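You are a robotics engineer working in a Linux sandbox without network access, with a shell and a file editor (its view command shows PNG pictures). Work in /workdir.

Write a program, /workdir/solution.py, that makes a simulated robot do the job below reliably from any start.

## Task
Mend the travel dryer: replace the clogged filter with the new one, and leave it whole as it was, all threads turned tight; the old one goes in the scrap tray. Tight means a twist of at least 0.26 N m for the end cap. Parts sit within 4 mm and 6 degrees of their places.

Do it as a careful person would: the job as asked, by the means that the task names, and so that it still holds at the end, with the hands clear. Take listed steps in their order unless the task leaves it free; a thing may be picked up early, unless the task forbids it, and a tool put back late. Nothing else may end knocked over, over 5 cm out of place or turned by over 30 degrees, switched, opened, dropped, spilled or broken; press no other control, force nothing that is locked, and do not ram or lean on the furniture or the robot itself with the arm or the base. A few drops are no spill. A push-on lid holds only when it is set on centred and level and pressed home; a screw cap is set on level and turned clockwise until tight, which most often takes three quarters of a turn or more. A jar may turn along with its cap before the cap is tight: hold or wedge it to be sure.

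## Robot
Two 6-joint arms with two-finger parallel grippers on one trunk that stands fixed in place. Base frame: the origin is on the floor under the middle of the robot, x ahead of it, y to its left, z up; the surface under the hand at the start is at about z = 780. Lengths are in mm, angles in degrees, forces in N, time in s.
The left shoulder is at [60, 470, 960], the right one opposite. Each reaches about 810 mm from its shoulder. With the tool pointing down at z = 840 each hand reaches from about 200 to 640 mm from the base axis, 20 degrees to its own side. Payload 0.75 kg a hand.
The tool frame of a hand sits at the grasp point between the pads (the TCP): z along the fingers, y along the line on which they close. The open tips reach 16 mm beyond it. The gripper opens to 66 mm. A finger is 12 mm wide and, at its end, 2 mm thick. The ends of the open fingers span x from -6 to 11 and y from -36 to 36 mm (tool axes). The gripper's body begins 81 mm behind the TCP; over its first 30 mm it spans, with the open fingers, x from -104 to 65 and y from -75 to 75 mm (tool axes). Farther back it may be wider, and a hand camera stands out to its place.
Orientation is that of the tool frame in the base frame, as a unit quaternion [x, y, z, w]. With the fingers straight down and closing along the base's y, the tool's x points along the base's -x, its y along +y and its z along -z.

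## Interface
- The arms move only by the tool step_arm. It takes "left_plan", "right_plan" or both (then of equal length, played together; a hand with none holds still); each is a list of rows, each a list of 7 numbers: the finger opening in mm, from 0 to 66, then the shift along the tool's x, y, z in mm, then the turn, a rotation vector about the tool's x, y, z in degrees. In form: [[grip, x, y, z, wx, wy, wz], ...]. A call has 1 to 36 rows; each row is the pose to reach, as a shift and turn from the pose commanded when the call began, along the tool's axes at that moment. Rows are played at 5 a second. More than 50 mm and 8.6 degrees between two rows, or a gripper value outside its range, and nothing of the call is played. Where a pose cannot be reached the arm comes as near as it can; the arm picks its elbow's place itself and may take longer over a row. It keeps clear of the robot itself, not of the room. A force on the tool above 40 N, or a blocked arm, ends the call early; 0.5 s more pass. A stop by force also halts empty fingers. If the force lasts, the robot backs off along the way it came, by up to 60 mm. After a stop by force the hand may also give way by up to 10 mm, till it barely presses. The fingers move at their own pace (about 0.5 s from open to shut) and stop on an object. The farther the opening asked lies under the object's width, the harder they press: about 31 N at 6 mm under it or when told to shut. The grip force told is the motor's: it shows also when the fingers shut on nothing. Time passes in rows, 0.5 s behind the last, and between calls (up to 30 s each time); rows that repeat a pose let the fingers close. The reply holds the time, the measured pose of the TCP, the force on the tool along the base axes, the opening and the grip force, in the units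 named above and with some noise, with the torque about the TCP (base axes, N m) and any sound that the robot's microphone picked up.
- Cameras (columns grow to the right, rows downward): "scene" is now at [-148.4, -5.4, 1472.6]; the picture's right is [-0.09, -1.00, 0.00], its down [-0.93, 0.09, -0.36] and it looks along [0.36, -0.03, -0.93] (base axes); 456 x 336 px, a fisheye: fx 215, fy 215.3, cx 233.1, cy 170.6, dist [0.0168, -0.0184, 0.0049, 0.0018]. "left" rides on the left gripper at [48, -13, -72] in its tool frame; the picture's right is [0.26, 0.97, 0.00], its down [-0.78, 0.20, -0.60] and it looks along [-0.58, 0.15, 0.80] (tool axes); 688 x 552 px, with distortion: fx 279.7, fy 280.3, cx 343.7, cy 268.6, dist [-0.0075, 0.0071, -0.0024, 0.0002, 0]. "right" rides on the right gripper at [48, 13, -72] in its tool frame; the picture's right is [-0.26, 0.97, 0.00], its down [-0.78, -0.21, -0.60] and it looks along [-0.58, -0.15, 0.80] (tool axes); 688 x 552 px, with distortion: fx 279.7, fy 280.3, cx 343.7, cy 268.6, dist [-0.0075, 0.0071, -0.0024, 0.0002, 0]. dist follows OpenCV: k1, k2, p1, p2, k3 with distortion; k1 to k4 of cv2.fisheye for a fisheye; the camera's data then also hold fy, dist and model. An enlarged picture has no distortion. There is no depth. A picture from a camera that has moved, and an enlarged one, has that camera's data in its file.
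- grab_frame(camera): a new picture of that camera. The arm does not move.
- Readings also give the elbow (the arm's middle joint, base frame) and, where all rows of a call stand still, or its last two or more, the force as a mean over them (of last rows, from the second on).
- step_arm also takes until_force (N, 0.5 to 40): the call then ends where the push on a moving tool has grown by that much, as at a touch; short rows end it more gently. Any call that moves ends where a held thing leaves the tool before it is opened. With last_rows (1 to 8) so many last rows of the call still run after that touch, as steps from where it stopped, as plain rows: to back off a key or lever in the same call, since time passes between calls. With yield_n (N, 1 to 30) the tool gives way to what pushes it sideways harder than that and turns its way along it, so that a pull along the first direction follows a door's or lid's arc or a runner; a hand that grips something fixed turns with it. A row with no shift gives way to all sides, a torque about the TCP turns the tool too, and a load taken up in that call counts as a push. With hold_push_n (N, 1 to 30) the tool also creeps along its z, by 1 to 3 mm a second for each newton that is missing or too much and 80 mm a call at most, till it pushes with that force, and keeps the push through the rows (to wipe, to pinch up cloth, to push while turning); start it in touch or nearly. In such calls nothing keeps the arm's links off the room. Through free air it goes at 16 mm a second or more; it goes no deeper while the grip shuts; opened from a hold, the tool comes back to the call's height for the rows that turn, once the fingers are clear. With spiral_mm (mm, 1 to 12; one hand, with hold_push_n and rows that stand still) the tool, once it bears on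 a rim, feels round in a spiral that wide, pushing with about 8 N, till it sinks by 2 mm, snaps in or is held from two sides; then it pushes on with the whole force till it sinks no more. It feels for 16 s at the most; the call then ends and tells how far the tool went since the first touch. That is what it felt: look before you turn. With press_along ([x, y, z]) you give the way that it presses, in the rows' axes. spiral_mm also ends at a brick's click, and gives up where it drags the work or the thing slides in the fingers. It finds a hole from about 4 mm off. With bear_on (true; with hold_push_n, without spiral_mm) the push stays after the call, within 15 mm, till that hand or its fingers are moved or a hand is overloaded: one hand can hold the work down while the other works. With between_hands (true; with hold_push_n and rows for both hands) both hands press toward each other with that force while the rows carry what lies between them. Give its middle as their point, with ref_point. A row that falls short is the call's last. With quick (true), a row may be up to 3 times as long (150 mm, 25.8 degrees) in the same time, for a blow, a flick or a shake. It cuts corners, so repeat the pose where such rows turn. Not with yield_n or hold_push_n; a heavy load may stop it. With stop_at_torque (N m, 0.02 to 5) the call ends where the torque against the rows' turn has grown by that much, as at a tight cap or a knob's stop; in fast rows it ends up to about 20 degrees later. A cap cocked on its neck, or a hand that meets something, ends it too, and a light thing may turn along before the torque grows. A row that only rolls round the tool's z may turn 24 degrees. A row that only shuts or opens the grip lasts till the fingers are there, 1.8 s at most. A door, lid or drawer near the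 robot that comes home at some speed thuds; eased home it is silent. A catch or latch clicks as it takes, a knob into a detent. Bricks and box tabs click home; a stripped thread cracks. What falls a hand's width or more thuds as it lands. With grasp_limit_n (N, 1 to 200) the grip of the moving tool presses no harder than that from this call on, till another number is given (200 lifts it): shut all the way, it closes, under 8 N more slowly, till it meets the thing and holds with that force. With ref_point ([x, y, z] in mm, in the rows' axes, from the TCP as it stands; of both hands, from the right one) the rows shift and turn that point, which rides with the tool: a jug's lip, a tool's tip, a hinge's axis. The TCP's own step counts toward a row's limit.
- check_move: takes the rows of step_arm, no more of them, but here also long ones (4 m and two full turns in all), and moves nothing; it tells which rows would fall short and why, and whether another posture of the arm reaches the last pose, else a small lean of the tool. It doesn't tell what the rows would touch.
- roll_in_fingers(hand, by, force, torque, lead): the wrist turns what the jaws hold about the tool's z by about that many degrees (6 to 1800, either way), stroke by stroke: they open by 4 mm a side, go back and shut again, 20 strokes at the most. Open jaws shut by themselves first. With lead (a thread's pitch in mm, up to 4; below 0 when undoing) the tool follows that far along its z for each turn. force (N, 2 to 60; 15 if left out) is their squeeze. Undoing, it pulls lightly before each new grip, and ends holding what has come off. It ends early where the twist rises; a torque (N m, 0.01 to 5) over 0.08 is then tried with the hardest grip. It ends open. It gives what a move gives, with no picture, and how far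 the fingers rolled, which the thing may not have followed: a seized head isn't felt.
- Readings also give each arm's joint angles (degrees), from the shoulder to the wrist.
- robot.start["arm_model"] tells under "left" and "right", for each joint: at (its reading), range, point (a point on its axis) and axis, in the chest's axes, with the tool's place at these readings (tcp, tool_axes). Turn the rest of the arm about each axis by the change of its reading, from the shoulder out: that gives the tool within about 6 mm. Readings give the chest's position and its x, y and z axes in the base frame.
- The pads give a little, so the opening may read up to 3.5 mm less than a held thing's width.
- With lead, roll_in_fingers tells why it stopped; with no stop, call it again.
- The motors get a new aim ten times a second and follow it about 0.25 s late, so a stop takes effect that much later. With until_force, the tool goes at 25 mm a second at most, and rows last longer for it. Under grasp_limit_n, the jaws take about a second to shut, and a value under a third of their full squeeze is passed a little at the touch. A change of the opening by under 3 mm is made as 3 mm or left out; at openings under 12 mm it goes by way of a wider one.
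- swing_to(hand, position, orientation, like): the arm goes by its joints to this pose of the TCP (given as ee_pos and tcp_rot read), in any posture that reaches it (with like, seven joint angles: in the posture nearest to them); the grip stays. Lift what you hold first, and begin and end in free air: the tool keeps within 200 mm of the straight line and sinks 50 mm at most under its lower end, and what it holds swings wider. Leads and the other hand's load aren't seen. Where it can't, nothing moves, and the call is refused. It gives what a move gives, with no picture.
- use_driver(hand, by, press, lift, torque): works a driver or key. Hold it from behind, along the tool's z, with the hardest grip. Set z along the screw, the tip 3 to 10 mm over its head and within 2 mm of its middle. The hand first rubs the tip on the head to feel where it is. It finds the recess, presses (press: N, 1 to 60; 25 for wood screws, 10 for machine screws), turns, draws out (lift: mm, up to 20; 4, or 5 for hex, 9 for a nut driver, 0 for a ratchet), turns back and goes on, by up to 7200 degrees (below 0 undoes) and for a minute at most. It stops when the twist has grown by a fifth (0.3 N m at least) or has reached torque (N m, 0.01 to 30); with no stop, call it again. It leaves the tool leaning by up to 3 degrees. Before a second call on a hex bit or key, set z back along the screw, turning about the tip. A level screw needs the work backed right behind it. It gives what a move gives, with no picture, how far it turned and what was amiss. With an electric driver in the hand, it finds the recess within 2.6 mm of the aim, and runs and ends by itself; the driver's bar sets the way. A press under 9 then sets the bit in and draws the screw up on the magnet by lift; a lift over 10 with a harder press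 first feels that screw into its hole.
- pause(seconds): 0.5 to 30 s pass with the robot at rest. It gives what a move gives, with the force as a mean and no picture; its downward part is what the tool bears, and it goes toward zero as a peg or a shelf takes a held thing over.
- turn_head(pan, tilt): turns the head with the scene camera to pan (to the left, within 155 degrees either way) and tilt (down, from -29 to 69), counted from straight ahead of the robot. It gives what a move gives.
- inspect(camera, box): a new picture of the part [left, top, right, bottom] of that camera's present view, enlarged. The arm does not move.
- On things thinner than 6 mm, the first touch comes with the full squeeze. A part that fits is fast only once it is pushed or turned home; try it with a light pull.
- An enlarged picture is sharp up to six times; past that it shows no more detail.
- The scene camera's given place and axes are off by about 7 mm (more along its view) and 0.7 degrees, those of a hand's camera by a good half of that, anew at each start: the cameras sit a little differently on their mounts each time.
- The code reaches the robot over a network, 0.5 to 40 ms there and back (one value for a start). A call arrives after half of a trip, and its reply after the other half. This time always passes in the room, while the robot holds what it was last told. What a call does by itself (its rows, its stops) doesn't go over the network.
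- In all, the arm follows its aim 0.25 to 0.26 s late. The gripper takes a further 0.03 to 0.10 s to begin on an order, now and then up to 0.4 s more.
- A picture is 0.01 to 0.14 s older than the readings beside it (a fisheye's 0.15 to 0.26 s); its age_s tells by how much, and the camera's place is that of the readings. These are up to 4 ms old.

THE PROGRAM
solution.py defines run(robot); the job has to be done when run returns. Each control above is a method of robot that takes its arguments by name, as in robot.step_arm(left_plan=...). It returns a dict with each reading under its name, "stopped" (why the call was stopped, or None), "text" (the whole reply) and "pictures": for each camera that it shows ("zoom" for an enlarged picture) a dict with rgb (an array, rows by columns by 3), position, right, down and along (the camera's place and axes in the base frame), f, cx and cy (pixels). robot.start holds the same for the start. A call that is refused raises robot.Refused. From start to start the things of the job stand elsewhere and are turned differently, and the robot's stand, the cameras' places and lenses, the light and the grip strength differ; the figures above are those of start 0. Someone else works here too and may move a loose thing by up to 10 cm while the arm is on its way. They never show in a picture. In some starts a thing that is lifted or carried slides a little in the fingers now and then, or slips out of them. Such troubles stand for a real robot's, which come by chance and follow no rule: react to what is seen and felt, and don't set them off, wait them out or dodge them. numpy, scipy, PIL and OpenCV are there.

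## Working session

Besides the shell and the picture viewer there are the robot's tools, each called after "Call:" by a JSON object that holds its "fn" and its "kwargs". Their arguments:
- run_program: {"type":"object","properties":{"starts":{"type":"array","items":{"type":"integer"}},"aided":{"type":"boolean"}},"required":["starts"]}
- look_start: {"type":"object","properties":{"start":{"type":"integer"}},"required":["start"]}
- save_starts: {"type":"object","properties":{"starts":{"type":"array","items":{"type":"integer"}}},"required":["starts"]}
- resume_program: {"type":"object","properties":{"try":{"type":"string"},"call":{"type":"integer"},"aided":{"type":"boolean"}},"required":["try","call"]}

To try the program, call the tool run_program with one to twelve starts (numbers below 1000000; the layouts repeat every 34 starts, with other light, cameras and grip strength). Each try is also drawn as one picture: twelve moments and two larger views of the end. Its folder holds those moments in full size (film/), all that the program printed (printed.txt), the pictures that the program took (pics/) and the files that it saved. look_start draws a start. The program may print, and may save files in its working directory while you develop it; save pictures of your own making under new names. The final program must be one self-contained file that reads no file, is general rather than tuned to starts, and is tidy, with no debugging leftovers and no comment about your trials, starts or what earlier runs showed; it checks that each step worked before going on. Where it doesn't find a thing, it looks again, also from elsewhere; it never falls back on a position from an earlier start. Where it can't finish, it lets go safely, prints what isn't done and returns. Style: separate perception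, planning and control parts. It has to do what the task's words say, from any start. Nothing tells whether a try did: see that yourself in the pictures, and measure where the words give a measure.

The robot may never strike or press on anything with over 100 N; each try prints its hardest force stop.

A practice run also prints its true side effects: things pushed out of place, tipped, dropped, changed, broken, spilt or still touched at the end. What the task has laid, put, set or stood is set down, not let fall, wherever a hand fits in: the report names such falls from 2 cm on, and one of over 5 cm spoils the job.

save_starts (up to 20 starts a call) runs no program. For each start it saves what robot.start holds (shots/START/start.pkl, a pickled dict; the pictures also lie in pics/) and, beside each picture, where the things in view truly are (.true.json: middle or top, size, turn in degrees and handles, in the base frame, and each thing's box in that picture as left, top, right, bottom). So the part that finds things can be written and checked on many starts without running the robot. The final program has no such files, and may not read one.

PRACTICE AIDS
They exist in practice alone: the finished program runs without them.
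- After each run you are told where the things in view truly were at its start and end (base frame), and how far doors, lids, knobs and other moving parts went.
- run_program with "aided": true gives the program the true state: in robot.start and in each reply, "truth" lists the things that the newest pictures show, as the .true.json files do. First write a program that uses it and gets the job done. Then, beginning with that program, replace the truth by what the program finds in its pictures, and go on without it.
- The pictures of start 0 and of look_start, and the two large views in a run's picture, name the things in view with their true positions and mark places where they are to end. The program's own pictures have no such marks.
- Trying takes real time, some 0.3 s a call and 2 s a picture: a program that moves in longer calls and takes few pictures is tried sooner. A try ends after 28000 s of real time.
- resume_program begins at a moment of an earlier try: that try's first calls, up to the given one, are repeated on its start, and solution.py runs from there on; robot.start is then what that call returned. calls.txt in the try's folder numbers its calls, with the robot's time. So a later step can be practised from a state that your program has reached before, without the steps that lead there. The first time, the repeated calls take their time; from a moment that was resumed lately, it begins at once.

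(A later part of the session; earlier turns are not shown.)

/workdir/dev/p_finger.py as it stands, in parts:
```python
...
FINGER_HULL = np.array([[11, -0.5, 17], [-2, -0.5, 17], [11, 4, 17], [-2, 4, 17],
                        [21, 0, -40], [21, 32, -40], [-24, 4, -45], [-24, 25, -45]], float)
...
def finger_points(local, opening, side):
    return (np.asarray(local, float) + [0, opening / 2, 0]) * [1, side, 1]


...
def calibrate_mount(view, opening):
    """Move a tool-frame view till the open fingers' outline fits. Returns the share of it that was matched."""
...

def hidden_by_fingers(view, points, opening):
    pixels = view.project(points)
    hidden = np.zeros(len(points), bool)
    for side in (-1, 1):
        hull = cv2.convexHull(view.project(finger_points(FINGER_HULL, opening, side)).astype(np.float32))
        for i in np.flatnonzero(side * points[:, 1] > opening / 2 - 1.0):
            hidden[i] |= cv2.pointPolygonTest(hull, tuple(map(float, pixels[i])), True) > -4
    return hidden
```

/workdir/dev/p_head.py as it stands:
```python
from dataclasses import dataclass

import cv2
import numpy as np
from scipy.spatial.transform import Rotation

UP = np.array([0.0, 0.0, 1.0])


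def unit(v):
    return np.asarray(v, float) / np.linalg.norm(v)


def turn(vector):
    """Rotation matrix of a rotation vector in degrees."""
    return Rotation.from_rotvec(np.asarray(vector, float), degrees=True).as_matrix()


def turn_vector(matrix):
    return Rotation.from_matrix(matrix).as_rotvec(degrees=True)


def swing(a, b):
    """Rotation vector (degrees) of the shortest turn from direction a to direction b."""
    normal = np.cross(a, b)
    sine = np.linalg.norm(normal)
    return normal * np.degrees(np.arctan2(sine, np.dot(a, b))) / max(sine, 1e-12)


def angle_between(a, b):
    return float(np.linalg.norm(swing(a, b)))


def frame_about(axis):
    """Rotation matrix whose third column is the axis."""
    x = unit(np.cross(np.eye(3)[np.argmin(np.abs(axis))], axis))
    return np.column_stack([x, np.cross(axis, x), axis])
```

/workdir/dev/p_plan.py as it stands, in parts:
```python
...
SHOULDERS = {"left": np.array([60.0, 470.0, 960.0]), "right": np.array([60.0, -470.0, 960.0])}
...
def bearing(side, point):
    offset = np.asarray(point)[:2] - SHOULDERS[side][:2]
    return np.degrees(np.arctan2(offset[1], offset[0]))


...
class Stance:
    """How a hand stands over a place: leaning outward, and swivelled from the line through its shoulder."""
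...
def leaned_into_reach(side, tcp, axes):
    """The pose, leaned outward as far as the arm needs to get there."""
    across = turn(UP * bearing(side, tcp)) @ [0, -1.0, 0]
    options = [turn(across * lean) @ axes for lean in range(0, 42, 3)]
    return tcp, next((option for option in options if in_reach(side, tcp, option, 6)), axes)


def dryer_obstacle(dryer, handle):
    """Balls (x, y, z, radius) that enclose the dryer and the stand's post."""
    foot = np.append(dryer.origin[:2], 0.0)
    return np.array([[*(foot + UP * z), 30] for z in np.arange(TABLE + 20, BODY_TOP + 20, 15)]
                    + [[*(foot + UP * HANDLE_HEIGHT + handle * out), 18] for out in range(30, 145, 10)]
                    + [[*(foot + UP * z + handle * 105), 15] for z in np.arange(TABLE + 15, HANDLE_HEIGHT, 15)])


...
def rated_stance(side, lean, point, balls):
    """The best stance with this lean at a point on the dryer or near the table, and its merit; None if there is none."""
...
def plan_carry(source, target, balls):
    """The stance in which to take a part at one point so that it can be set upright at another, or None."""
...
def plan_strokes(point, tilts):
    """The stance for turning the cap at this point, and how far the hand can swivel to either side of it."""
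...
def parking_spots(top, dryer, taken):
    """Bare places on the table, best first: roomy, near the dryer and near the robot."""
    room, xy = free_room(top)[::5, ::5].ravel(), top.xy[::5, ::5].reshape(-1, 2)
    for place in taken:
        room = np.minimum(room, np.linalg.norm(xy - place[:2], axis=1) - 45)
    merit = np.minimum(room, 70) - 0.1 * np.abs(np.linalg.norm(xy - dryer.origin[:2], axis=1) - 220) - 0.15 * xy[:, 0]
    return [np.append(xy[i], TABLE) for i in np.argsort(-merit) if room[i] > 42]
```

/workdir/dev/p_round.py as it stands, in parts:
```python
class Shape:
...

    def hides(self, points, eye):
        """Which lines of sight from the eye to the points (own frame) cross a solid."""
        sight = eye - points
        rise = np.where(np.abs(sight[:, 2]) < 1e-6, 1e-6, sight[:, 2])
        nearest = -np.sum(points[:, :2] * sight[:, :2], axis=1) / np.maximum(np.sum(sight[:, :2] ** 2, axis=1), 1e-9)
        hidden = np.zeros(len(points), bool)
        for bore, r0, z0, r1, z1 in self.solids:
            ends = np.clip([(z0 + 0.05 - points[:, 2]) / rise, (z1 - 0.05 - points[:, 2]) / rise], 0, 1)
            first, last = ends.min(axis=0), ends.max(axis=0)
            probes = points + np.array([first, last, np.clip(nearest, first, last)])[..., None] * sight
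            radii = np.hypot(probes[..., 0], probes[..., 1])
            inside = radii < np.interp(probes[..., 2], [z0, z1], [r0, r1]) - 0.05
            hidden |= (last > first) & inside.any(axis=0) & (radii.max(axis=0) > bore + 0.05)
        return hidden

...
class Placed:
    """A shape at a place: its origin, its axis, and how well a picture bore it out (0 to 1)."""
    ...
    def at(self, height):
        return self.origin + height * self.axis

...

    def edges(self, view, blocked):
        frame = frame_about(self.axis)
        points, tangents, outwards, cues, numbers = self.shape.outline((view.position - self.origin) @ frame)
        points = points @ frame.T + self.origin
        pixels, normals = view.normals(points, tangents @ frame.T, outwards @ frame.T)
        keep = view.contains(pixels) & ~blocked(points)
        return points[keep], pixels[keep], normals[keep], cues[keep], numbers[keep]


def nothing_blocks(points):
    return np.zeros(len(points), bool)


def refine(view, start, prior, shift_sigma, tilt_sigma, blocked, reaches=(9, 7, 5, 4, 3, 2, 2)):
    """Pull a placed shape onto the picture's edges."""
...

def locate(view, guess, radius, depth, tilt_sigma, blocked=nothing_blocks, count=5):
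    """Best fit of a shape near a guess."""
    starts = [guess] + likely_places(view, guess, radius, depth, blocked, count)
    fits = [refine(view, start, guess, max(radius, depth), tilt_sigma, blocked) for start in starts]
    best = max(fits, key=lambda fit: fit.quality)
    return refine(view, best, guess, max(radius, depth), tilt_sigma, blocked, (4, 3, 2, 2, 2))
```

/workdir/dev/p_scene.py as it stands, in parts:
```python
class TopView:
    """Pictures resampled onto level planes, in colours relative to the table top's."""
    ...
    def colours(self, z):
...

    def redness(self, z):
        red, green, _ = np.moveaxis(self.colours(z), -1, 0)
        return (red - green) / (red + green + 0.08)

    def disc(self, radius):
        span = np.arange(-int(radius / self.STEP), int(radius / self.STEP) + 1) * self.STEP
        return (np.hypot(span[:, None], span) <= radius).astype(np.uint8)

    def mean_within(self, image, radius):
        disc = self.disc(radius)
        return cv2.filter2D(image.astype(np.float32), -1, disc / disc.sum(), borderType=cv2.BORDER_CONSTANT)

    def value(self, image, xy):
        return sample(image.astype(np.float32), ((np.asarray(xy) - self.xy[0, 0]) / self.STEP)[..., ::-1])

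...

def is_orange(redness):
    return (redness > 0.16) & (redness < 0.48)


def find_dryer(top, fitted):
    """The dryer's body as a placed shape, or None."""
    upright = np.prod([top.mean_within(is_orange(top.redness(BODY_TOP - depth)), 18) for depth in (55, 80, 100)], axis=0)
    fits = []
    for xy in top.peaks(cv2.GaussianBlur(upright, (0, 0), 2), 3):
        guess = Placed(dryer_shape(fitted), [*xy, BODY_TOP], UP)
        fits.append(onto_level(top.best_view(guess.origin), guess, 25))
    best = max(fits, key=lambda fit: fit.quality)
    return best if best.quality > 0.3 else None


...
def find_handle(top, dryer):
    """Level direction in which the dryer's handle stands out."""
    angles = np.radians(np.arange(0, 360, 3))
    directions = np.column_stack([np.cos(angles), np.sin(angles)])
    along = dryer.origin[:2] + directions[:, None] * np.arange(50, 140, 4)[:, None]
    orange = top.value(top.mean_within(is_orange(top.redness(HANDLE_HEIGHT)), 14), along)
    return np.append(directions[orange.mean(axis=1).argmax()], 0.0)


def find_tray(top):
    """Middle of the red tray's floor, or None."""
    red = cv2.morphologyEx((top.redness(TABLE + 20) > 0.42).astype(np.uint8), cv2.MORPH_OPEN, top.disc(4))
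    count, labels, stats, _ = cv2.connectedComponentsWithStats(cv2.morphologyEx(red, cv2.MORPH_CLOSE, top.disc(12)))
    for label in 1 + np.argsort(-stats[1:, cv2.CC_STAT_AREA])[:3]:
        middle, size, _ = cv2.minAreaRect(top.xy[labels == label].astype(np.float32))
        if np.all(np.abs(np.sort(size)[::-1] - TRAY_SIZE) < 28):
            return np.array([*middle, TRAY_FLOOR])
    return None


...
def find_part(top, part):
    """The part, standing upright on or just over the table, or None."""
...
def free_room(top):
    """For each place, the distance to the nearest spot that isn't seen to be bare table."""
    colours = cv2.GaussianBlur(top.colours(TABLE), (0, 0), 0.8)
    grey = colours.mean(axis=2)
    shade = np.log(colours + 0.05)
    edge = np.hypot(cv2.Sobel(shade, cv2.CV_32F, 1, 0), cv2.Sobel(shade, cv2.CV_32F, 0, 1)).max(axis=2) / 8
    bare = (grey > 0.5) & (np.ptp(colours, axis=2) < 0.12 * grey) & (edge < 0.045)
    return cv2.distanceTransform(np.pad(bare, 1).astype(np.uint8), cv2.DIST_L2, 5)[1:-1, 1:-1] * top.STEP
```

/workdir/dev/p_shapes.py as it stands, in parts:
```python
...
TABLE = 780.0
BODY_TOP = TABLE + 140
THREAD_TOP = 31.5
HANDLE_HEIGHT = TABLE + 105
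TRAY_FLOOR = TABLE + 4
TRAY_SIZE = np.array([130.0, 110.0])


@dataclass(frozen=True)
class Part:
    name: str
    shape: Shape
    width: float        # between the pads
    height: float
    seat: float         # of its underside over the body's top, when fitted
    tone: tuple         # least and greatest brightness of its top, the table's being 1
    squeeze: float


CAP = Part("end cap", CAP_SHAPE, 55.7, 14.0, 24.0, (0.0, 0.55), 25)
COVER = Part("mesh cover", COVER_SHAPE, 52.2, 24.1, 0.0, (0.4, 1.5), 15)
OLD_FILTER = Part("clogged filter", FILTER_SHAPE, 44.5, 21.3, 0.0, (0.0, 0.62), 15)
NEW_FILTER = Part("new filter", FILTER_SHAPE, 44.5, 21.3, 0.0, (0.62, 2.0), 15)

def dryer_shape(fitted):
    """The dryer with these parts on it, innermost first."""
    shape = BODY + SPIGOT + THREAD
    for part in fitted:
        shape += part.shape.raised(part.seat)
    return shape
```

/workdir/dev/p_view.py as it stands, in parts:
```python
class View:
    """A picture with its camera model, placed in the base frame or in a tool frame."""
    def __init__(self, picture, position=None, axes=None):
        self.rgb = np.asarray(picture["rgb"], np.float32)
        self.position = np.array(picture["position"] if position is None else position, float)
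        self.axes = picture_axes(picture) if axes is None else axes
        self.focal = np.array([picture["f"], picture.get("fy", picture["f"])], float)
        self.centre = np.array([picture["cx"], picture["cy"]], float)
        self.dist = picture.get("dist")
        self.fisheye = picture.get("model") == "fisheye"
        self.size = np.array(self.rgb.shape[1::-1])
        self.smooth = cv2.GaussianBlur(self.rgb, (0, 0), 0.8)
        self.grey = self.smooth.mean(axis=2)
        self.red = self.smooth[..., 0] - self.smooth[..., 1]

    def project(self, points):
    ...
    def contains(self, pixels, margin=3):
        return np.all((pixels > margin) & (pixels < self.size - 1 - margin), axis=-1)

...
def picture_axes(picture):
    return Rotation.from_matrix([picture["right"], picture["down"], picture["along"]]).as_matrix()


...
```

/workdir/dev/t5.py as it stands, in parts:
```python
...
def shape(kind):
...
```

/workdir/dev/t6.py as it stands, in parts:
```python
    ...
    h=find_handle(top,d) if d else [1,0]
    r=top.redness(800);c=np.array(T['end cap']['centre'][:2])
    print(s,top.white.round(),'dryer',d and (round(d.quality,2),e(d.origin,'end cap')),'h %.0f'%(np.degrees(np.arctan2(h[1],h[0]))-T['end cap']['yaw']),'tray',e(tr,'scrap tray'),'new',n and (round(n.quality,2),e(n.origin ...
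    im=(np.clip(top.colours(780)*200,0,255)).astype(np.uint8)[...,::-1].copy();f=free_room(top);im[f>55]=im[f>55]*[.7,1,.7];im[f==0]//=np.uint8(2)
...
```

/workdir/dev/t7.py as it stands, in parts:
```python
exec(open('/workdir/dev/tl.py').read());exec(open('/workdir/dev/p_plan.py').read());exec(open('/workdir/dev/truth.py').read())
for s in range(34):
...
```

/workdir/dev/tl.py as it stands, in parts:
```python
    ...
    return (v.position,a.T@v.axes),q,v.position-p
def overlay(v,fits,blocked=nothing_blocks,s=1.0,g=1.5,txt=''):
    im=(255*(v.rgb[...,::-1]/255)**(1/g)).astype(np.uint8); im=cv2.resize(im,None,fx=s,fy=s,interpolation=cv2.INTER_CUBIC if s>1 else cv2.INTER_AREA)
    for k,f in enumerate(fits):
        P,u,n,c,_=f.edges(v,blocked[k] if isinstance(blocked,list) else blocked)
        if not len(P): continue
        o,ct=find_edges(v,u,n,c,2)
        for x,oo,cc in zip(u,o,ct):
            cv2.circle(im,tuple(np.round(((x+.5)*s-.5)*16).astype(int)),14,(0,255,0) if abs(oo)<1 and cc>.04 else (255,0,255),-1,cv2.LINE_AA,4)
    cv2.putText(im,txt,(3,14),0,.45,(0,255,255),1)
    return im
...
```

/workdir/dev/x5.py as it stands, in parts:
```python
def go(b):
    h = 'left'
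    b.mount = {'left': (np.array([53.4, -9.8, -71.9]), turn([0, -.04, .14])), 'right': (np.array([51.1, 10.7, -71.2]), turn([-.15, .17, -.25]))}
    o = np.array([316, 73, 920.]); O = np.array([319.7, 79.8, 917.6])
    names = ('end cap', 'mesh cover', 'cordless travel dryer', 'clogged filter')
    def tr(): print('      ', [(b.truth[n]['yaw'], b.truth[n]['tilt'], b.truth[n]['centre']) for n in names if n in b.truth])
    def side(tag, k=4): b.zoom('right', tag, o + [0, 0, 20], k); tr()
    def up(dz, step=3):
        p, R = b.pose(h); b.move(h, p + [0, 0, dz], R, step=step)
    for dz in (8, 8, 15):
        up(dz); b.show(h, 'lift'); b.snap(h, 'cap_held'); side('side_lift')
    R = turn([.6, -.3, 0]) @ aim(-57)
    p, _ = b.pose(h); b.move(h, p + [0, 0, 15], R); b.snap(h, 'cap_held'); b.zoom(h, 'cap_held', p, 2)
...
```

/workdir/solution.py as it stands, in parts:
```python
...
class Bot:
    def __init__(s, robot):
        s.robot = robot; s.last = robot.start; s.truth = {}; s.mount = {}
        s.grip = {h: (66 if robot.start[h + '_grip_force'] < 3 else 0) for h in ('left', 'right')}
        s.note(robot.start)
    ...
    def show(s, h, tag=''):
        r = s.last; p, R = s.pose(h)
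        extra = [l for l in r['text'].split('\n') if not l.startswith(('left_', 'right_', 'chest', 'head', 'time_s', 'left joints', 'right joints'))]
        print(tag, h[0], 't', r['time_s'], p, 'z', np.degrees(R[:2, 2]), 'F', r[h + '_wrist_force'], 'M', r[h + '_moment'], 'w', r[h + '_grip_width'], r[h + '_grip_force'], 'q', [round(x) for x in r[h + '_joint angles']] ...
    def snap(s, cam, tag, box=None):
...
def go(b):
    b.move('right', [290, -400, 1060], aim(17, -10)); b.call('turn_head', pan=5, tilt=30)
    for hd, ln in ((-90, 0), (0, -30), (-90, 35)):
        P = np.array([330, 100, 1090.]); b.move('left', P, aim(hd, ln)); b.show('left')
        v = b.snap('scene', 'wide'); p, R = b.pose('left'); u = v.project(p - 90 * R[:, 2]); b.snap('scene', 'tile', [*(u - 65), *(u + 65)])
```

```bash
cd /workdir; cat > dev/p_arm.py <<'E'


# ======================================================================================================================
# Control
# ======================================================================================================================

OPEN = 66.0


class Trouble(Exception):
    """A step didn't work."""


class Rig:
    """The robot and its latest readings."""

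    def __init__(self, robot):
        self.robot, self.readings = robot, robot.start

    def call(self, name, **arguments):
        reply = getattr(self.robot, name)(**arguments)
        if "left_ee_pos" in reply:
            self.readings = reply
        return reply

    def picture(self, camera, middle=None, size=None, frame=None):
        """A new picture; with middle and size (pixels), that part of the frame enlarged."""
        if middle is None:
            return self.call("grab_frame", camera=camera)["pictures"][camera]
        corner = np.clip(middle - size / 2, 0, frame - size)
        return self.call("inspect", camera=camera, box=[int(v) for v in (*corner, *(corner + size))])["pictures"]["zoom"]


class Arm:
    """One arm with its gripper and camera. Its poses are corrected for the tilt that the readings miss."""

    def __init__(self, rig, side):
        self.rig, self.side = rig, side
        self.opening = OPEN
        self.tilt = np.zeros(3)         # rotation vector, in axes that turn with the arm about its shoulder
        self.camera = None              # the wide view in the tool frame
        self.camera_turn = np.eye(3)
        self.held = None                # the placed shape of what it holds, in the tool frame

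    def reading(self, name):
        return np.array(self.rig.readings[f"{self.side}_{name}"], float)

    def correction(self, tcp):
        return turn(turn(UP * bearing(self.side, tcp)) @ self.tilt)

    @property
    def read_pose(self):
        return self.reading("ee_pos"), Rotation.from_quat(self.reading("tcp_rot")).as_matrix()

    @property
    def pose(self):
        tcp, axes = self.read_pose
        return tcp, self.correction(tcp) @ axes

    @property
    def width(self):
        return float(self.reading("grip_width"))

    @property
    def swivel(self):
        tcp, axes = self.pose
        return (np.degrees(np.arctan2(-axes[0, 1], axes[1, 1])) - bearing(self.side, tcp) + 180) % 360 - 180

    @property
    def carried(self):
        """What it holds, in the base frame."""
        return self.held.moved(*self.pose)

    # Moves

    def play(self, steps, **options):
        """Play steps (shift, rotation vector; along the tool's axes). Returns why they were stopped, or None."""
        rows = [[float(v) for v in (self.opening, *shift, *rotation)] for shift, rotation in steps]
        return self.rig.call("step_arm", **{f"{self.side}_plan": rows}, **options)["stopped"]

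    def move(self, tcp, axes, stride=35.0, **options):
        """Go straight to a pose. Each call also takes up what the soft joints have left of the last one."""
        while True:
            start, start_axes = self.read_pose
            shift = start_axes.T @ (tcp - start)
            rotation = turn_vector(start_axes.T @ self.correction(tcp).T @ axes)
            count = int(max(np.linalg.norm(shift) / stride, np.linalg.norm(rotation) / 7.5)) + 1
            shares = np.minimum(np.arange(1, min(count + 1, 36) + 1) / count, 1)
            stopped = self.play([(shift * share, rotation * share) for share in shares], **options)
            if stopped or count <= 36:
                return stopped

    def go(self, tcp, axes, stride=35.0):
        """Move through free air, leaning the tool where the pose is out of reach."""
        correction = self.correction(tcp)
        stopped = self.move(tcp, correction @ leaned_into_reach(self.side, tcp, correction.T @ axes)[1], stride)
        if stopped:
            raise Trouble(f"the {self.side} arm was stopped: {stopped}")

    def rise(self, height):
        tcp, axes = self.pose
        if tcp[2] < height - 15:
            self.go(np.append(tcp[:2], height), axes, 25)

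    def travel(self, tcp, axes):
        """Go up, across and down, so as to arrive from above."""
        start = self.pose[0]
        far = np.linalg.norm((tcp - start)[:2]) > 45
        height = max(tcp[2] + 15, TRAVEL_HEIGHT if far else 0)
        if far:
            self.rise(height)
        if abs(self.swivel) > 55:
            self.spin(self.pose[1][:, 2], self.swivel)
        self.go(np.append(tcp[:2], height), axes, 30)
        self.go(tcp, axes, 25)

    def creep(self, tcp, axes, stride=3.0):
        """Go up or down in short steps, steering sideways: the joints' friction then acts steadily.

        Returns whether it got there.
        """
        way = np.sign(tcp[2] - self.pose[0][2])
        idle = 0
        while idle < (4 if way < 0 else 10):
            here, here_axes = self.pose
            left = way * (tcp[2] - here[2])
            if left < 0.8:
                return True
            step = min(left + 0.5, stride if left < 12 else 2 * stride)
            self.move(np.append(tcp[:2], here[2] + way * step), turn(0.5 * turn_vector(axes @ here_axes.T)) @ here_axes)
            idle = idle + 1 if way * (self.pose[0][2] - here[2]) < 0.15 * step else 0
        return False

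    def touch_down(self, way, force):
        """Go straight down, by this way at most, till something bears this force."""
        tcp, axes = self.pose
        return self.move(tcp - way * UP, axes, 3.0, until_force=force)

    def spin(self, axis, angle, advance=0.0, pace=20.0, **options):
        """Turn about an axis through the pinch point, and advance along it."""
        axis = self.pose[1].T @ axis
        if abs(axis[2]) > np.cos(np.radians(4)):
            axis = np.array([0.0, 0.0, np.sign(axis[2])])
        else:
            pace = min(pace, 8.0)
        count = int(abs(angle) / pace) + 1
        shares = np.minimum(np.arange(1, count + 2) / count, 1)
        return self.play([(PINCH - turn(axis * angle * share) @ PINCH + axis * advance * share, axis * angle * share)
                          for share in shares], **options)

    def shut(self, squeeze):
        self.opening = 0.0
        self.play([(np.zeros(3), np.zeros(3))] * 3, grasp_limit_n=squeeze)

    def open(self, opening=OPEN):
        self.opening, self.held = opening, None
        self.play([(np.zeros(3), np.zeros(3))] * 2)

    # Sight

    def calibrate(self):
        """Find the camera's true place on the hand from the open fingers. Returns how well they fitted."""
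        picture = self.rig.picture(self.side)
        tcp, axes = self.read_pose
        given = picture_axes(picture) @ axes
        self.camera = View(picture, axes.T @ (picture["position"] - tcp), given)
        quality = calibrate_mount(self.camera, self.width)
        self.camera_turn = given.T @ self.camera.axes
        return quality

    def look(self, point, zoom=2.0):
        """A view from the hand, enlarged about a point."""
        tcp, axes = self.pose
        size = self.camera.size
        picture = (self.rig.picture(self.side) if zoom == 1 else
                   self.rig.picture(self.side, self.camera.project(axes.T @ (point - tcp)), size / zoom, size))
        view = View(picture, tcp + axes @ self.camera.position,
                    picture_axes(picture) @ self.read_pose[1] @ self.camera_turn @ axes.T)
        view.blockers = [Fingers(tcp, axes, self.width)]
        return view

    def learn_tilt(self, upright):
        """Correct the poses by a thing that is known to stand upright. Returns that thing, corrected too."""
        tcp = self.pose[0]
        change = swing(upright.axis, UP)
        self.tilt += turn(UP * -bearing(self.side, tcp)) @ change
        return upright.moved(tcp - turn(change) @ tcp, turn(change))
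E
python3 - <<'E'
import re
s=open('/workdir/dev/p_finger.py').read()
i=s.index("def hidden_by_fingers")
s=s[:i]+'''class Fingers:
    """A hand's fingers, as something that hides things from its camera."""

    def __init__(self, tcp, axes, opening):
        self.tcp, self.axes, self.opening = tcp, axes, opening

    def hides(self, points, view):
        pixels = view.project(points)
        hidden = np.zeros(len(points), bool)
        for side in (-1, 1):
            corners = view.project(self.tcp + finger_points(FINGER_HULL, self.opening, side) @ self.axes.T)
            hull = cv2.convexHull(corners.astype(np.float32))
            for i in np.flatnonzero(side * (points - self.tcp) @ self.axes[:, 1] > self.opening / 2 - 1.0):
                hidden[i] |= cv2.pointPolygonTest(hull, tuple(map(float, pixels[i])), True) > -4
        return hidden
'''
open('/workdir/dev/p_finger.py','w').write(s)
s=open('/workdir/dev/p_view.py').read()
s=s.replace("        self.size = np.array(self.rgb.shape[1::-1])\n","        self.size = np.array(self.rgb.shape[1::-1])\n        self.blockers = []\n")
open('/workdir/dev/p_view.py','w').write(s)
s=open('/workdir/dev/p_round.py').read()
s=s.replace('''    def hides(self, points, eye):
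        frame = frame_about(self.axis)
        return self.shape.hides((points - self.origin) @ frame, (eye - self.origin) @ frame)

    def edges(self, view, blocked):''','''    def moved(self, shift, axes):
        return Placed(self.shape, shift + axes @ self.origin, axes @ self.axis, self.quality)

    def relative_to(self, tcp, axes):
        return self.moved(-axes.T @ tcp, axes.T)

    def hides(self, points, view):
        frame = frame_about(self.axis)
        return self.shape.hides((points - self.origin) @ frame, (view.position - self.origin) @ frame)

    def edges(self, view):''')
s=s.replace("        keep = view.contains(pixels) & ~blocked(points)\n","        keep = view.contains(pixels)\n        for blocker in view.blockers:\n            keep &= ~blocker.hides(points, view)\n")
s=s.replace('''def nothing_blocks(points):
    return np.zeros(len(points), bool)


''','')
s=s.replace(", blocked=nothing_blocks","").replace(", blocked","")
open('/workdir/dev/p_round.py','w').write(s)
s=open('/workdir/dev/tl.py').read()
s=s.replace("blocked=nothing_blocks,","").replace(",blocked[k] if isinstance(blocked,list) else blocked","")
open('/workdir/dev/tl.py','w').write(s)
s=open('/workdir/dev/p_scene.py').read()
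s=s.replace("(redness > 0.16) & (redness < 0.48)","(redness > 0.12) & (redness < 0.38)").replace("> 0.42).astype","> 0.35).astype").replace("edge < 0.045","edge < 0.06")
open('/workdir/dev/p_scene.py','w').write(s)
E
cat > /tmp/a.py <<'E'
exec(open('dev/tl.py').read())
for s in (0,1,2,4,5,6,7,8,9,10,11):
    L=pickle.load(open(f'runs/012_start{s}/log.pkl','rb'));T=L[-1]['truth']
    top=TopView([View(e['pic']) for e in L[3:]],(160,-500),(660,560))
    c=top.colours(800);red=top.redness(800);hue=(c[...,1]-c[...,2])/np.maximum(c[...,0]-c[...,2],.02)
    near=np.linalg.norm(top.xy-T['scrap tray']['centre'][:2],axis=-1)<75;o=np.linalg.norm(top.xy-T['end cap']['centre'][:2]-[50,0],axis=-1)<110
    f=lambda m:(np.percentile(red[m],[10,50,95]),np.percentile(hue[m],[5,50,95]))
    print(s,'tray',*f(near&(red>.2)),'dryer',*f(o&(red>.15)&~near))
E
python3 /tmp/a.py
```

```text
0 tray [0.37 0.45 0.57] [0.04 0.06 0.09] dryer [0.19 0.27 0.33] [0.14 0.18 0.22]
1 tray [0.37 0.43 0.55] [0.04 0.06 0.08] dryer [0.2  0.27 0.32] [0.14 0.17 0.21]
2 tray [0.37 0.44 0.56] [0.04 0.05 0.07] dryer [0.21 0.29 0.33] [0.15 0.17 0.2 ]
4 tray [0.36 0.43 0.55] [0.04 0.06 0.08] dryer [0.2  0.28 0.32] [0.16 0.18 0.2 ]
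5 tray [0.34 0.43 0.58] [0.03 0.05 0.07] dryer [0.2  0.28 0.33] [0.15 0.17 0.2 ]
6 tray [0.36 0.44 0.58] [0.04 0.05 0.06] dryer [0.2  0.3  0.34] [0.14 0.17 0.19]
7 tray [0.36 0.43 0.57] [0.03 0.05 0.06] dryer [0.21 0.28 0.32] [0.15 0.17 0.19]
8 tray [0.36 0.42 0.57] [0.04 0.05 0.07] dryer [0.2  0.29 0.33] [0.15 0.17 0.2 ]
9 tray [0.36 0.43 0.56] [0.04 0.05 0.07] dryer [0.21 0.29 0.32] [0.16 0.18 0.2 ]
10 tray [0.35 0.43 0.55] [0.04 0.06 0.08] dryer [0.21 0.28 0.32] [0.15 0.18 0.21]
11 tray [0.36 0.45 0.59] [0.05 0.07 0.09] dryer [0.21 0.3  0.35] [0.16 0.19 0.21]
```

```bash
cd /workdir; python3 - <<'E'
s=open('/workdir/dev/p_scene.py').read()
i=s.index("    def redness(self, z):");j=s.index("    def disc(self")
s=s[:i]+'''    def painted(self, z, hues):
        """Where the colour is a strong red within these hues (0 is red, 1 yellow)."""
        red, green, blue = np.moveaxis(self.colours(z), -1, 0)
        hue = (green - blue) / np.maximum(red - blue, 0.02)
        return (red - green > 0.16 * (red + green + 0.08)) & (hue > hues[0]) & (hue < hues[1])

'''+s[j:]
i=s.index("def is_orange");j=s.index("def find_dryer")
s=s[:i]+s[j:]
s=s.replace("is_orange(top.redness(BODY_TOP - depth))","top.painted(BODY_TOP - depth, DRYER_HUES)").replace("is_orange(top.redness(HANDLE_HEIGHT))","top.painted(HANDLE_HEIGHT, DRYER_HUES)").replace("(top.redness(TABLE + 20) > 0.35)","top.painted(TABLE + 20, TRAY_HUES)")
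open('/workdir/dev/p_scene.py','w').write(s)
s=open('/workdir/dev/p_shapes.py').read()
s=s.replace("TRAY_SIZE = np.array([130.0, 110.0])\n","TRAY_SIZE = np.array([130.0, 110.0])\nTRAY_HUES, DRYER_HUES = (-0.1, 0.115), (0.115, 0.3)\n")
s=s.replace("    seat: float ","    pinch: float        # height at which it is gripped\n    seat: float ")
s=s.replace("14.0, 24.0,","14.0, 10.0, 24.0,").replace("24.1, 0.0,","24.1, 16.0, 0.0,").replace("21.3, 0.0,","21.3, 15.0, 0.0,")
open('/workdir/dev/p_shapes.py','w').write(s)
s=open('/workdir/dev/t6.py').read()
s=s.replace("r=top.redness(800);","").replace(""",'red',top.value(top.mean_within(r,10),[np.array(T['scrap tray']['centre'][:2])+[25,0]]),top.value(top.mean_within(top.redness(845),10),[c])""","").replace(",[x and (round(x.quality,2),x.origin) for x in o]","")
open('/workdir/dev/t6.py','w').write(s)
E
python3 dev/t6.py
cat > dev/p_job.py <<'E'


PITCH = 2.0
TIGHT = 0.40


class NotThere(Trouble):
    """A thing isn't where it was."""


class Job:
    def __init__(self, robot):
        self.rig = Rig(robot)
        self.arms = {side: Arm(self.rig, side) for side in SHOULDERS}
        self.fitted = [OLD_FILTER, COVER, CAP]
        self.loose = {}
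        self.top = self.dryer = self.handle = self.tray = None
        self.scene_error = np.zeros(3)

    @property
    def obstacles(self):
        return dryer_obstacle(self.dryer, self.handle)

    # Looking over the table

    def withdraw(self, arm):
        rest = SHOULDERS[arm.side] * [0, 0.85, 0] + [290, 0, TABLE + 280]
        if np.linalg.norm(arm.pose[0] - rest) > 30:
            arm.travel(rest, Stance(arm.side, -10).axes(rest))

    def survey(self):
        for arm in self.arms.values():
            self.withdraw(arm)
        self.rig.call("turn_head", pan=4, tilt=52)
        wide = View(self.rig.picture("scene"))
        tiles = [View(self.rig.picture("scene", wide.project([390, y, TABLE + 20]), np.full(2, 120), wide.size))
                 for y in (-280, 60, 400)]
        self.top = TopView(tiles, (160, -500), (680, 620))

    def prepare(self):
        self.survey()
        for arm in self.arms.values():
            arm.calibrate()
        self.dryer = find_dryer(self.top, self.fitted)
        self.handle = find_handle(self.top, self.dryer)
        self.tray = find_tray(self.top)
        self.loose[NEW_FILTER] = find_part(self.top, NEW_FILTER)
        seen_from_above = self.dryer.origin.copy()
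        arm = self.arms["left"]
        arm.travel(*Stance("left", 10).pose(self.dryer.at(95)))
        self.see_dryer(arm, arm.look(self.dryer.origin), 40, True)
        self.scene_error = (seen_from_above - self.dryer.origin) * [1, 1, 0]
        self.tray = self.tray - self.scene_error
        self.loose[NEW_FILTER].origin -= self.scene_error

    # Looking from a hand

    def see_dryer(self, arm, view, radius, learn=False):
        guess = Placed(dryer_shape(self.fitted), self.dryer.origin, UP if learn else self.dryer.axis)
        fit = locate(view, guess, radius, min(radius, 15), 4 if learn else 1.5)
        if fit.quality < 0.3:
            raise NotThere("the dryer")
        self.dryer = arm.learn_tilt(fit) if learn else fit

    def whereabouts(self, part):
        if part in self.fitted:
            return Placed(part.shape, self.dryer.at(part.seat), self.dryer.axis)
        return self.loose[part]

    def see_part(self, arm, part, radius):
        view = arm.look(self.whereabouts(part).at(part.height / 2))
        first = radius > 15
        if part in self.fitted:
            self.see_dryer(arm, view, radius, first)
            return self.whereabouts(part) if first else locate(view, self.whereabouts(part), 3, 4, 1.0)
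        fit = locate(view, self.loose[part], radius, min(radius, 15), 2)
        if fit.quality < 0.35:
            raise NotThere(f"the {part.name}")
        self.loose[part] = fit
        return fit

    def see_held(self, arm, part, view):
        if abs(arm.width - part.width) > 4:
            raise Trouble(f"the {part.name} has slipped out")
        fit = locate(view, arm.carried, 6, 6, 5)
        if fit.quality < 0.3:
            raise Trouble(f"the {part.name} isn't seen in the fingers")
        arm.held = fit.relative_to(*arm.pose)
        view.blockers.append(fit)

    # Taking and putting

    def reach_round(self, arm, stance, part):
        """Bring the open fingers round a part. Returns the part as seen from near by."""
        for _ in range(3):
            aimed = self.whereabouts(part).at(part.pinch + 60)
            arm.travel(*stance.pose(aimed))
            seen = self.see_part(arm, part, 35)
            if np.linalg.norm((seen.at(part.pinch + 60) - aimed)[:2]) < 15:
                break
        arm.go(*stance.pose(seen.at(part.pinch + 36), seen.axis))
        arm.creep(*stance.pose(seen.at(part.pinch + 22), seen.axis))
        seen = self.see_part(arm, part, 6)
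        if not arm.creep(*stance.pose(seen.at(part.pinch), seen.axis)):
            raise Trouble(f"the fingers don't get round the {part.name}")
        return seen

    def grip(self, arm, part, seen, squeeze=None):
        arm.shut(squeeze or part.squeeze)
        if abs(arm.width - part.width) > 4:
            raise Trouble(f"the fingers missed the {part.name}")
        arm.held = seen.relative_to(*arm.pose)
        arm.held.origin[1] = 0.0

    def lift(self, arm, part):
        tcp, axes = arm.pose
        if part in self.fitted:
            arm.creep(tcp + self.dryer.axis * (THREAD_TOP + 6 - part.seat), axes)
            self.fitted.remove(part)
        else:
            del self.loose[part]
        arm.rise(arm.pose[0][2] + 35)
        self.see_held(arm, part, arm.look(arm.carried.at(part.height / 2)))

    def take(self, part, target):
        source = self.whereabouts(part).at(part.pinch)
        stance = plan_carry(source, target + part.pinch * UP, self.obstacles)
        if stance is None:
            raise Trouble(f"no hand can carry the {part.name} there")
        arm = self.use(stance.side)
        self.grip(arm, part, self.reach_round(arm, stance, part))
        self.lift(arm, part)
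        return arm, stance.lean

    def use(self, side):
        for other in self.arms.values():
            if other.side != side:
                self.withdraw(other)
        return self.arms[side]

    def holding_pose(self, arm, stance, origin, axis):
        """The tool pose, near the stance's, that puts the held part's underside here and its axis this way."""
        axes = stance.axes(origin, axis)
        axes = turn(swing(axes @ arm.held.axis, axis)) @ axes
        return origin - axes @ arm.held.origin, axes

    def set_down(self, arm, part, lean, spot):
        stance = rated_stance(arm.side, lean, spot + part.pinch * UP, self.obstacles)[1]
        arm.travel(*self.holding_pose(arm, stance, spot + 40 * UP, UP))
        self.see_held(arm, part, arm.look(arm.carried.at(part.height / 2)))
        arm.move(*self.holding_pose(arm, stance, spot + 18 * UP, UP), 8)
        arm.touch_down(50, 4)
        standing = arm.carried
        arm.open(min(part.width + 14, OPEN))
        self.loose[part] = standing
        arm.rise(arm.pose[0][2] + 50)
        arm.open()
        self.see_part(arm, part, 8)

    def parking(self, side, lean, part):
        taken = [place.origin + self.scene_error for place in self.loose.values()]
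        for spot in parking_spots(self.top, self.dryer, taken):
            spot = spot - self.scene_error
            rating = rated_stance(side, lean, spot + part.pinch * UP, self.obstacles)
            if rating and rating[0] > -10:
                return spot
        return None

    def put_on(self, arm, part, lean):
        """Bring the held part over the spigot and down onto its seat. It is still held afterwards."""
        stance = Stance(arm.side, lean)
        arm.travel(*self.holding_pose(arm, stance, self.dryer.at(THREAD_TOP + 50), self.dryer.axis))
        for radius, height in ((35, THREAD_TOP + 14), (5, THREAD_TOP + 1)):
            view = arm.look((arm.carried.origin + self.dryer.origin) / 2, 1.7)
            self.see_held(arm, part, view)
            self.see_dryer(arm, view, radius)
            if radius > 15:
                arm.go(*self.holding_pose(arm, stance, self.dryer.at(height + 15), self.dryer.axis))
            arm.creep(*self.holding_pose(arm, stance, self.dryer.at(height), self.dryer.axis))
        if part is not CAP:
            arm.creep(*self.holding_pose(arm, stance, self.dryer.at(part.seat + 3), self.dryer.axis))
        arm.touch_down(25, 4)
        view = arm.look(self.dryer.at(15), 1.7)
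        self.see_held(arm, part, view)
        self.see_dryer(arm, view, 5)
        return (arm.carried.origin - self.dryer.origin) @ self.dryer.axis

    def fit(self, part):
        arm, lean = self.take(part, self.dryer.at(part.seat))
        height = self.put_on(arm, part, lean)
        if height > part.seat + 3.5:
            raise Trouble(f"the {part.name} doesn't go home")
        arm.open()
        self.fitted.append(part)
        arm.rise(arm.pose[0][2] + 50)
        self.see_part(arm, part, 6)

    # The cap

    def strokes(self):
        tilts = {side: arm.correction(self.dryer.origin) for side, arm in self.arms.items()}
        stance, sweep = plan_strokes(self.dryer.at(CAP.seat + CAP.pinch), tilts)
        return self.use(stance.side), stance, sweep

    def see_cap(self, arm, cap):
        view = arm.look(cap.origin)
        cap = locate(view, Placed(CAP.shape, cap.origin, cap.axis), 5, 5, 2)
        view.blockers.append(cap)
        self.fitted.remove(CAP)
        self.see_dryer(arm, view, 4)
        self.fitted.append(CAP)
        return cap

    def realign(self, arm, stance, cap):
        goal, axes = stance.pose(cap.at(CAP.pinch), self.dryer.axis)
        error = goal - arm.pose[0]
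        if np.linalg.norm(error[:2]) > 2.2 or error[2] > 2.0:
            arm.go(goal + 25 * UP, axes)
        if goal[2] < arm.pose[0][2] - 1.5:
            arm.creep(goal, axes)

    def unscrew(self):
        arm, stance, sweep = self.strokes()
        wound = Stance(stance.side, stance.lean, -sweep)
        cap = self.reach_round(arm, stance, CAP)
        arm.spin(cap.axis, -sweep)
        turned = 0
        while True:
            cap = self.see_cap(arm, cap)
            self.realign(arm, wound, cap)
            self.grip(arm, CAP, cap)
            arm.spin(self.dryer.axis, 2 * sweep, PITCH * sweep / 180)
            turned += 2 * sweep
            if turned >= 1300:
                break
            arm.open()
            arm.spin(self.dryer.axis, -2 * sweep)
        self.lift(arm, CAP)
        self.set_down(arm, CAP, stance.lean, self.parking(arm.side, stance.lean, CAP))

    def twist(self, arm):
        return float(arm.reading("moment") @ self.dryer.axis)

    def screw_on(self):
        arm, stance, sweep = self.strokes()
        wound = Stance(stance.side, stance.lean, sweep)
        source = self.loose[CAP].at(CAP.pinch)
        self.grip(arm, CAP, self.reach_round(arm, rated_stance(arm.side, stance.lean, source, self.obstacles)[1], CAP), 12)
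        self.lift(arm, CAP)
        self.put_on(arm, CAP, stance.lean)
        self.fitted.append(CAP)
        arm.spin(self.dryer.axis, sweep)
        for _ in range(int(1800 / (2 * sweep))):
            stopped = arm.spin(self.dryer.axis, -2 * sweep, -PITCH * sweep / 180, 12, stop_at_torque=0.15)
            cap = arm.carried
            arm.open()
            if stopped:
                break
            arm.spin(self.dryer.axis, 2 * sweep)
            cap = self.see_cap(arm, cap)
            self.realign(arm, wound, cap)
            self.grip(arm, CAP, cap, 12)
        arm.spin(self.dryer.axis, -arm.swivel)
        cap = self.see_cap(arm, cap)
        self.realign(arm, stance, cap)
        self.grip(arm, CAP, cap, 40)
        for _ in range(30):
            arm.spin(self.dryer.axis, -2)
            if self.twist(arm) > TIGHT:
                break
        arm.open()
        self.see_cap(arm, cap)
        arm.rise(arm.pose[0][2] + 50)

    def do(self):
        self.prepare()
        self.unscrew()
        spot = self.parking("left", 20, COVER)
        arm, lean = self.take(COVER, spot)
        self.set_down(arm, COVER, lean, spot)
        arm, lean = self.take(OLD_FILTER, self.tray)
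        self.set_down(arm, OLD_FILTER, lean, self.tray)
        self.fit(NEW_FILTER)
        self.fit(COVER)
        self.screw_on()
        for arm in self.arms.values():
            self.withdraw(arm)


def run(robot):
    Job(robot).do()
E
cat > dev/x_dev.py <<'E'


# ---- dev hooks
import pickle, functools, os, traceback, inspect as _inspect
np.set_printoptions(precision=1, suppress=True, linewidth=220)
_LOG = []; _T = {}; _N = [0]; _OUT = open('dev.txt', 'w'); _DEPTH = [0]; _JOB = [None]
def _p(*a): print('%3d' % _N[0] + ' ' * _DEPTH[0], *a, file=_OUT, flush=True)
_call = Rig.call
def _c(self, name, **kw):
    r = _call(self, name, **kw); _N[0] += 1
    for t in r.get('truth', []) or []:
        if 'centre' in t: _T[t['name']] = t
    extra = [l for l in r.get('text', '').split('\n') if l.strip() and not l.startswith(('left_', 'right_', 'chest', 'head', 'time_s', 'left joints', 'right joints'))] if name == 'step_arm' else []
    if extra: _p('!', *extra)
    if name in ('inspect', 'grab_frame'):
        for pic in r['pictures'].values(): _LOG.append(dict(n=_N[0], cam=kw['camera'], pic=pic, read={k: v for k, v in self.readings.items() if k not in ('pictures', 'text', 'truth')}, truth=dict(_T), fits=[]))
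    return r
Rig.call = _c
def _dump(f): return dict(rims=f.shape.rims, walls=f.shape.walls, solids=f.shape.solids, origin=f.origin.copy(), axis=f.axis.copy(), q=f.quality)
_locate = locate
def locate(view, guess, *a, **k):
    f = _locate(view, guess, *a, **k); who = _inspect.stack()[1].function
    if not view.fisheye and _LOG and _LOG[-1]['cam'] != 'scene':
        _LOG[-1]['view'] = (view.position, view.axes)
        _LOG[-1]['fits'].append(dict(who=who, guess=_dump(guess), fit=_dump(f), args=a, blockers=[_dump(b) if isinstance(b, Placed) else (b.tcp, b.axes, b.opening) for b in view.blockers]))
        arm = _JOB[0].arms[_LOG[-1]['cam']]; t = f.relative_to(*arm.pose)
        _p('#%d' % (len(_LOG) - 1), who, 'q%.2f' % f.quality, f.origin, 'd', f.origin - guess.origin, 'tilt', swing(UP, f.axis)[:2], 'tool', t.origin, swing(-UP, t.axis)[:2])
    return f
def _state(arm):
    r = arm.rig.readings; s = arm.side
    return '%s t%.0f' % (s[0], r['time_s']), arm.pose[0], 'F', r[s + '_wrist_force'], 'M', r[s + '_moment'], 'w', r[s + '_grip_width'], r[s + '_grip_force'], 'sw%.0f' % arm.swivel
def _wrap(cls, name, before=None, after=None):
    fn = getattr(cls, name, None)
    if fn is None: return
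    @functools.wraps(fn)
    def w(self, *a, **k):
        if before: before(self, name, a)
        _DEPTH[0] += 1
        try: r = fn(self, *a, **k)
        except Trouble as e: _p('RAISED', name, repr(e)); raise
        finally: _DEPTH[0] -= 1
        if after: after(self, name, a, r)
        return r
    setattr(cls, name, w)
def _short(x): return x.name if isinstance(x, Part) else x.side if isinstance(x, Arm) else x.origin if isinstance(x, Placed) else x
def _truth():
    return ' '.join('%s%s/%s/%s' % (k, [int(v) for v in _T[n]['centre']], int(_T[n]['yaw']), _T[n].get('tilt')) for k, n in (('cap', 'end cap'), ('cov', 'mesh cover'), ('old', 'clogged filter'), ('new', 'new filter'), ('dry', 'cordless travel dryer')) if n in _T).replace(', ', ',')
for _n in [n for n, f in vars(Job).items() if callable(f) and not n.startswith(('_', 'see_', 'holding_pose', 'twist', 'whereabouts', 'use', 'withdraw', 'realign', 'grip'))]:
    _wrap(Job, _n, lambda s, n, a: _p('>', n, *[_short(x) for x in a]), lambda s, n, a, r: _p('<', n, _short(r) if r is not None and not isinstance(r, tuple) else '', _truth() if n in ('lift', 'set_down', 'put_on', 'fit', 'screw_on') else ''))
_wrap(Arm, 'creep', None, lambda s, n, a, r: _p('creep', r, 'err', s.pose[0] - a[0], '%.1f' % np.linalg.norm(turn_vector(a[1] @ s.pose[1].T)), *_state(s)))
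for _n in ('spin', 'touch_down', 'shut'): _wrap(Arm, _n, None, lambda s, n, a, r: _p(n, *[round(float(x), 1) for x in a if np.isscalar(x)], *_state(s), _truth()[:28] if n == 'shut' else ''))
_wrap(Arm, 'calibrate', None, lambda s, n, a, r: _p('calib %.2f' % r, s.camera.position))
_wrap(Arm, 'learn_tilt', None, lambda s, n, a, r: _p('tilt', s.tilt))
_init = Job.__init__
def _i(self, robot): _JOB[0] = self; _init(self, robot)
Job.__init__ = _i
_run = run
def run(robot):
    try: _run(robot)
    except Exception: _p(traceback.format_exc()); print(traceback.format_exc()[-300:])
    finally: pickle.dump(_LOG, open('log.pkl', 'wb'))
E
cat > dev/mk.sh <<'E'
#!/bin/bash
# mk.sh [extra files]: final build without arguments; "x_dev.py" adds the logging hooks
cd /workdir/dev; cat p_head.py p_view.py p_finger.py p_round.py p_shapes.py p_scene.py p_plan.py p_arm.py p_job.py "$@" > ../solution.py; python3 -m pyflakes ../solution.py 2>/dev/null; python3 -m py_compile ../solution.py
E
chmod +x dev/mk.sh; dev/mk.sh x_dev.py
```

```text
0 [145. 141. 130.] dryer (0.68, array([ 1.7 , -2.26])) h 2 tray [-3.5 -4.5] new (0.84, array([2.01, 0.83])) 2.5s
1 [155. 164. 151.] dryer (0.7, array([ 7.12, 13.28])) h 4 tray [ 4.27 13.81] new (0.82, array([ 9.66, 15.93])) 2.5s
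2 [131. 134. 127.] dryer (0.71, array([16.69, -4.95])) h 5 tray [ 16. -10.] new (0.83, array([20.28, -3.44])) 2.6s
4 [154. 157. 150.] dryer (0.71, array([-6.97, -0.38])) h 4 tray [-5.89 -4.95] new (0.86, array([-6.34,  0.7 ])) 2.4s
5 [123. 125. 120.] dryer (0.69, array([ 13.69, -19.39])) h 5 tray [ 12.99 -16.95] new (0.79, array([ 17.92, -18.78])) 2.1s
6 [124. 130. 129.] dryer (0.68, array([18.36,  7.17])) h -1 tray [8.85 5.84] new (0.84, array([24.47, 13.11])) 2.5s
7 [127. 132. 135.] dryer (0.72, array([-7.67,  4.99])) h 4 tray [-5.58 11.27] new (0.81, array([-1.35,  3.63])) 2.6s
8 [122. 124. 120.] dryer (0.66, array([-10.34,   1.01])) h 0 tray [-12.74   3.68] new (0.7, array([-6.32,  3.29])) 2.3s
9 [134. 142. 137.] dryer (0.68, array([ 3.3 , -5.79])) h 4 tray [-0.48 -9.25] new (0.8, array([ 6.51, -3.76])) 2.4s
10 [157. 159. 153.] dryer (0.7, array([  4.45, -11.22])) h 4 tray [-1.27 -8.81] new (0.82, array([ 11.85, -10.84])) 2.3s
11 [124. 115. 103.] dryer (0.69, array([18.42, -5.4 ])) h 4 tray [ 13.62 -10.6 ] new (0.84, array([18.43, -2.97])) 2.5s
```

Call:
{"fn": "run_program", "kwargs": {"starts": [2], "aided": true}}

```text
start 2: the program ran to its end; ended at 21 s after 21 calls; force stops 0; side effects: none; picture: runs/014_start2/film.png
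truly, at the start (base frame, mm): dryer stand middle [321.0, 34.0, 838.0], turned -83.0 degrees; cordless travel dryer middle [323.0, 14.0, 872.0], turned -83.0 degrees; new filter middle [316.0, 223.0, 799.0], turned -76.0 degrees; mesh cover middle [316.0, 73.0, 932.0], turned -83.0 degrees; end cap middle [316.0, 73.0, 952.0], turned -83.0 degrees; scrap tray top [319.0, -218.0, 784.0], turned -89.0 degrees; scrap tray middle [319.0, -218.0, 793.0], turned -89.0 degrees; filter board middle [316.0, 223.0, 784.0], turned -76.0 degrees
truly, at the end (base frame, mm): dryer stand middle [321.0, 34.0, 838.0], turned -83.0 degrees; cordless travel dryer middle [323.0, 14.0, 872.0], turned -83.0 degrees; new filter middle [316.0, 223.0, 799.0], turned -76.0 degrees; mesh cover middle [316.0, 73.0, 932.0], turned -83.0 degrees; end cap middle [316.0, 73.0, 952.0], turned -83.0 degrees; scrap tray top [319.0, -218.0, 784.0], turned -89.0 degrees; filter board middle [316.0, 223.0, 784.0], turned -76.0 degrees; scrap tray middle [319.0, -218.0, 793.0], turned -89.0 degrees; tail comb middle [245.0, -570.0, 759.0], turned -82.0 degrees; dryer leaflet middle [669.0, 24.0, 913.0], turned -105.0 degrees; hairbrush middle [574.0, 340.0, 796.0], turned 1.0 degrees; hair clump middle [646.0, 342.0, 814.0]
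26, in reach_round
    seen = self.see_part(arm, part, 6)
  File "solution.py", line 897, in see_part
    self.see_dryer(arm, view, radius, first)
    ~~~~~~~~~~~~~~^^^^^^^^^^^^^^^^^^^^^^^^^^
  File "solution.py", line 885, in see_dryer
    raise NotThere("the dryer")
<run_path>.NotThere: the dryer
```

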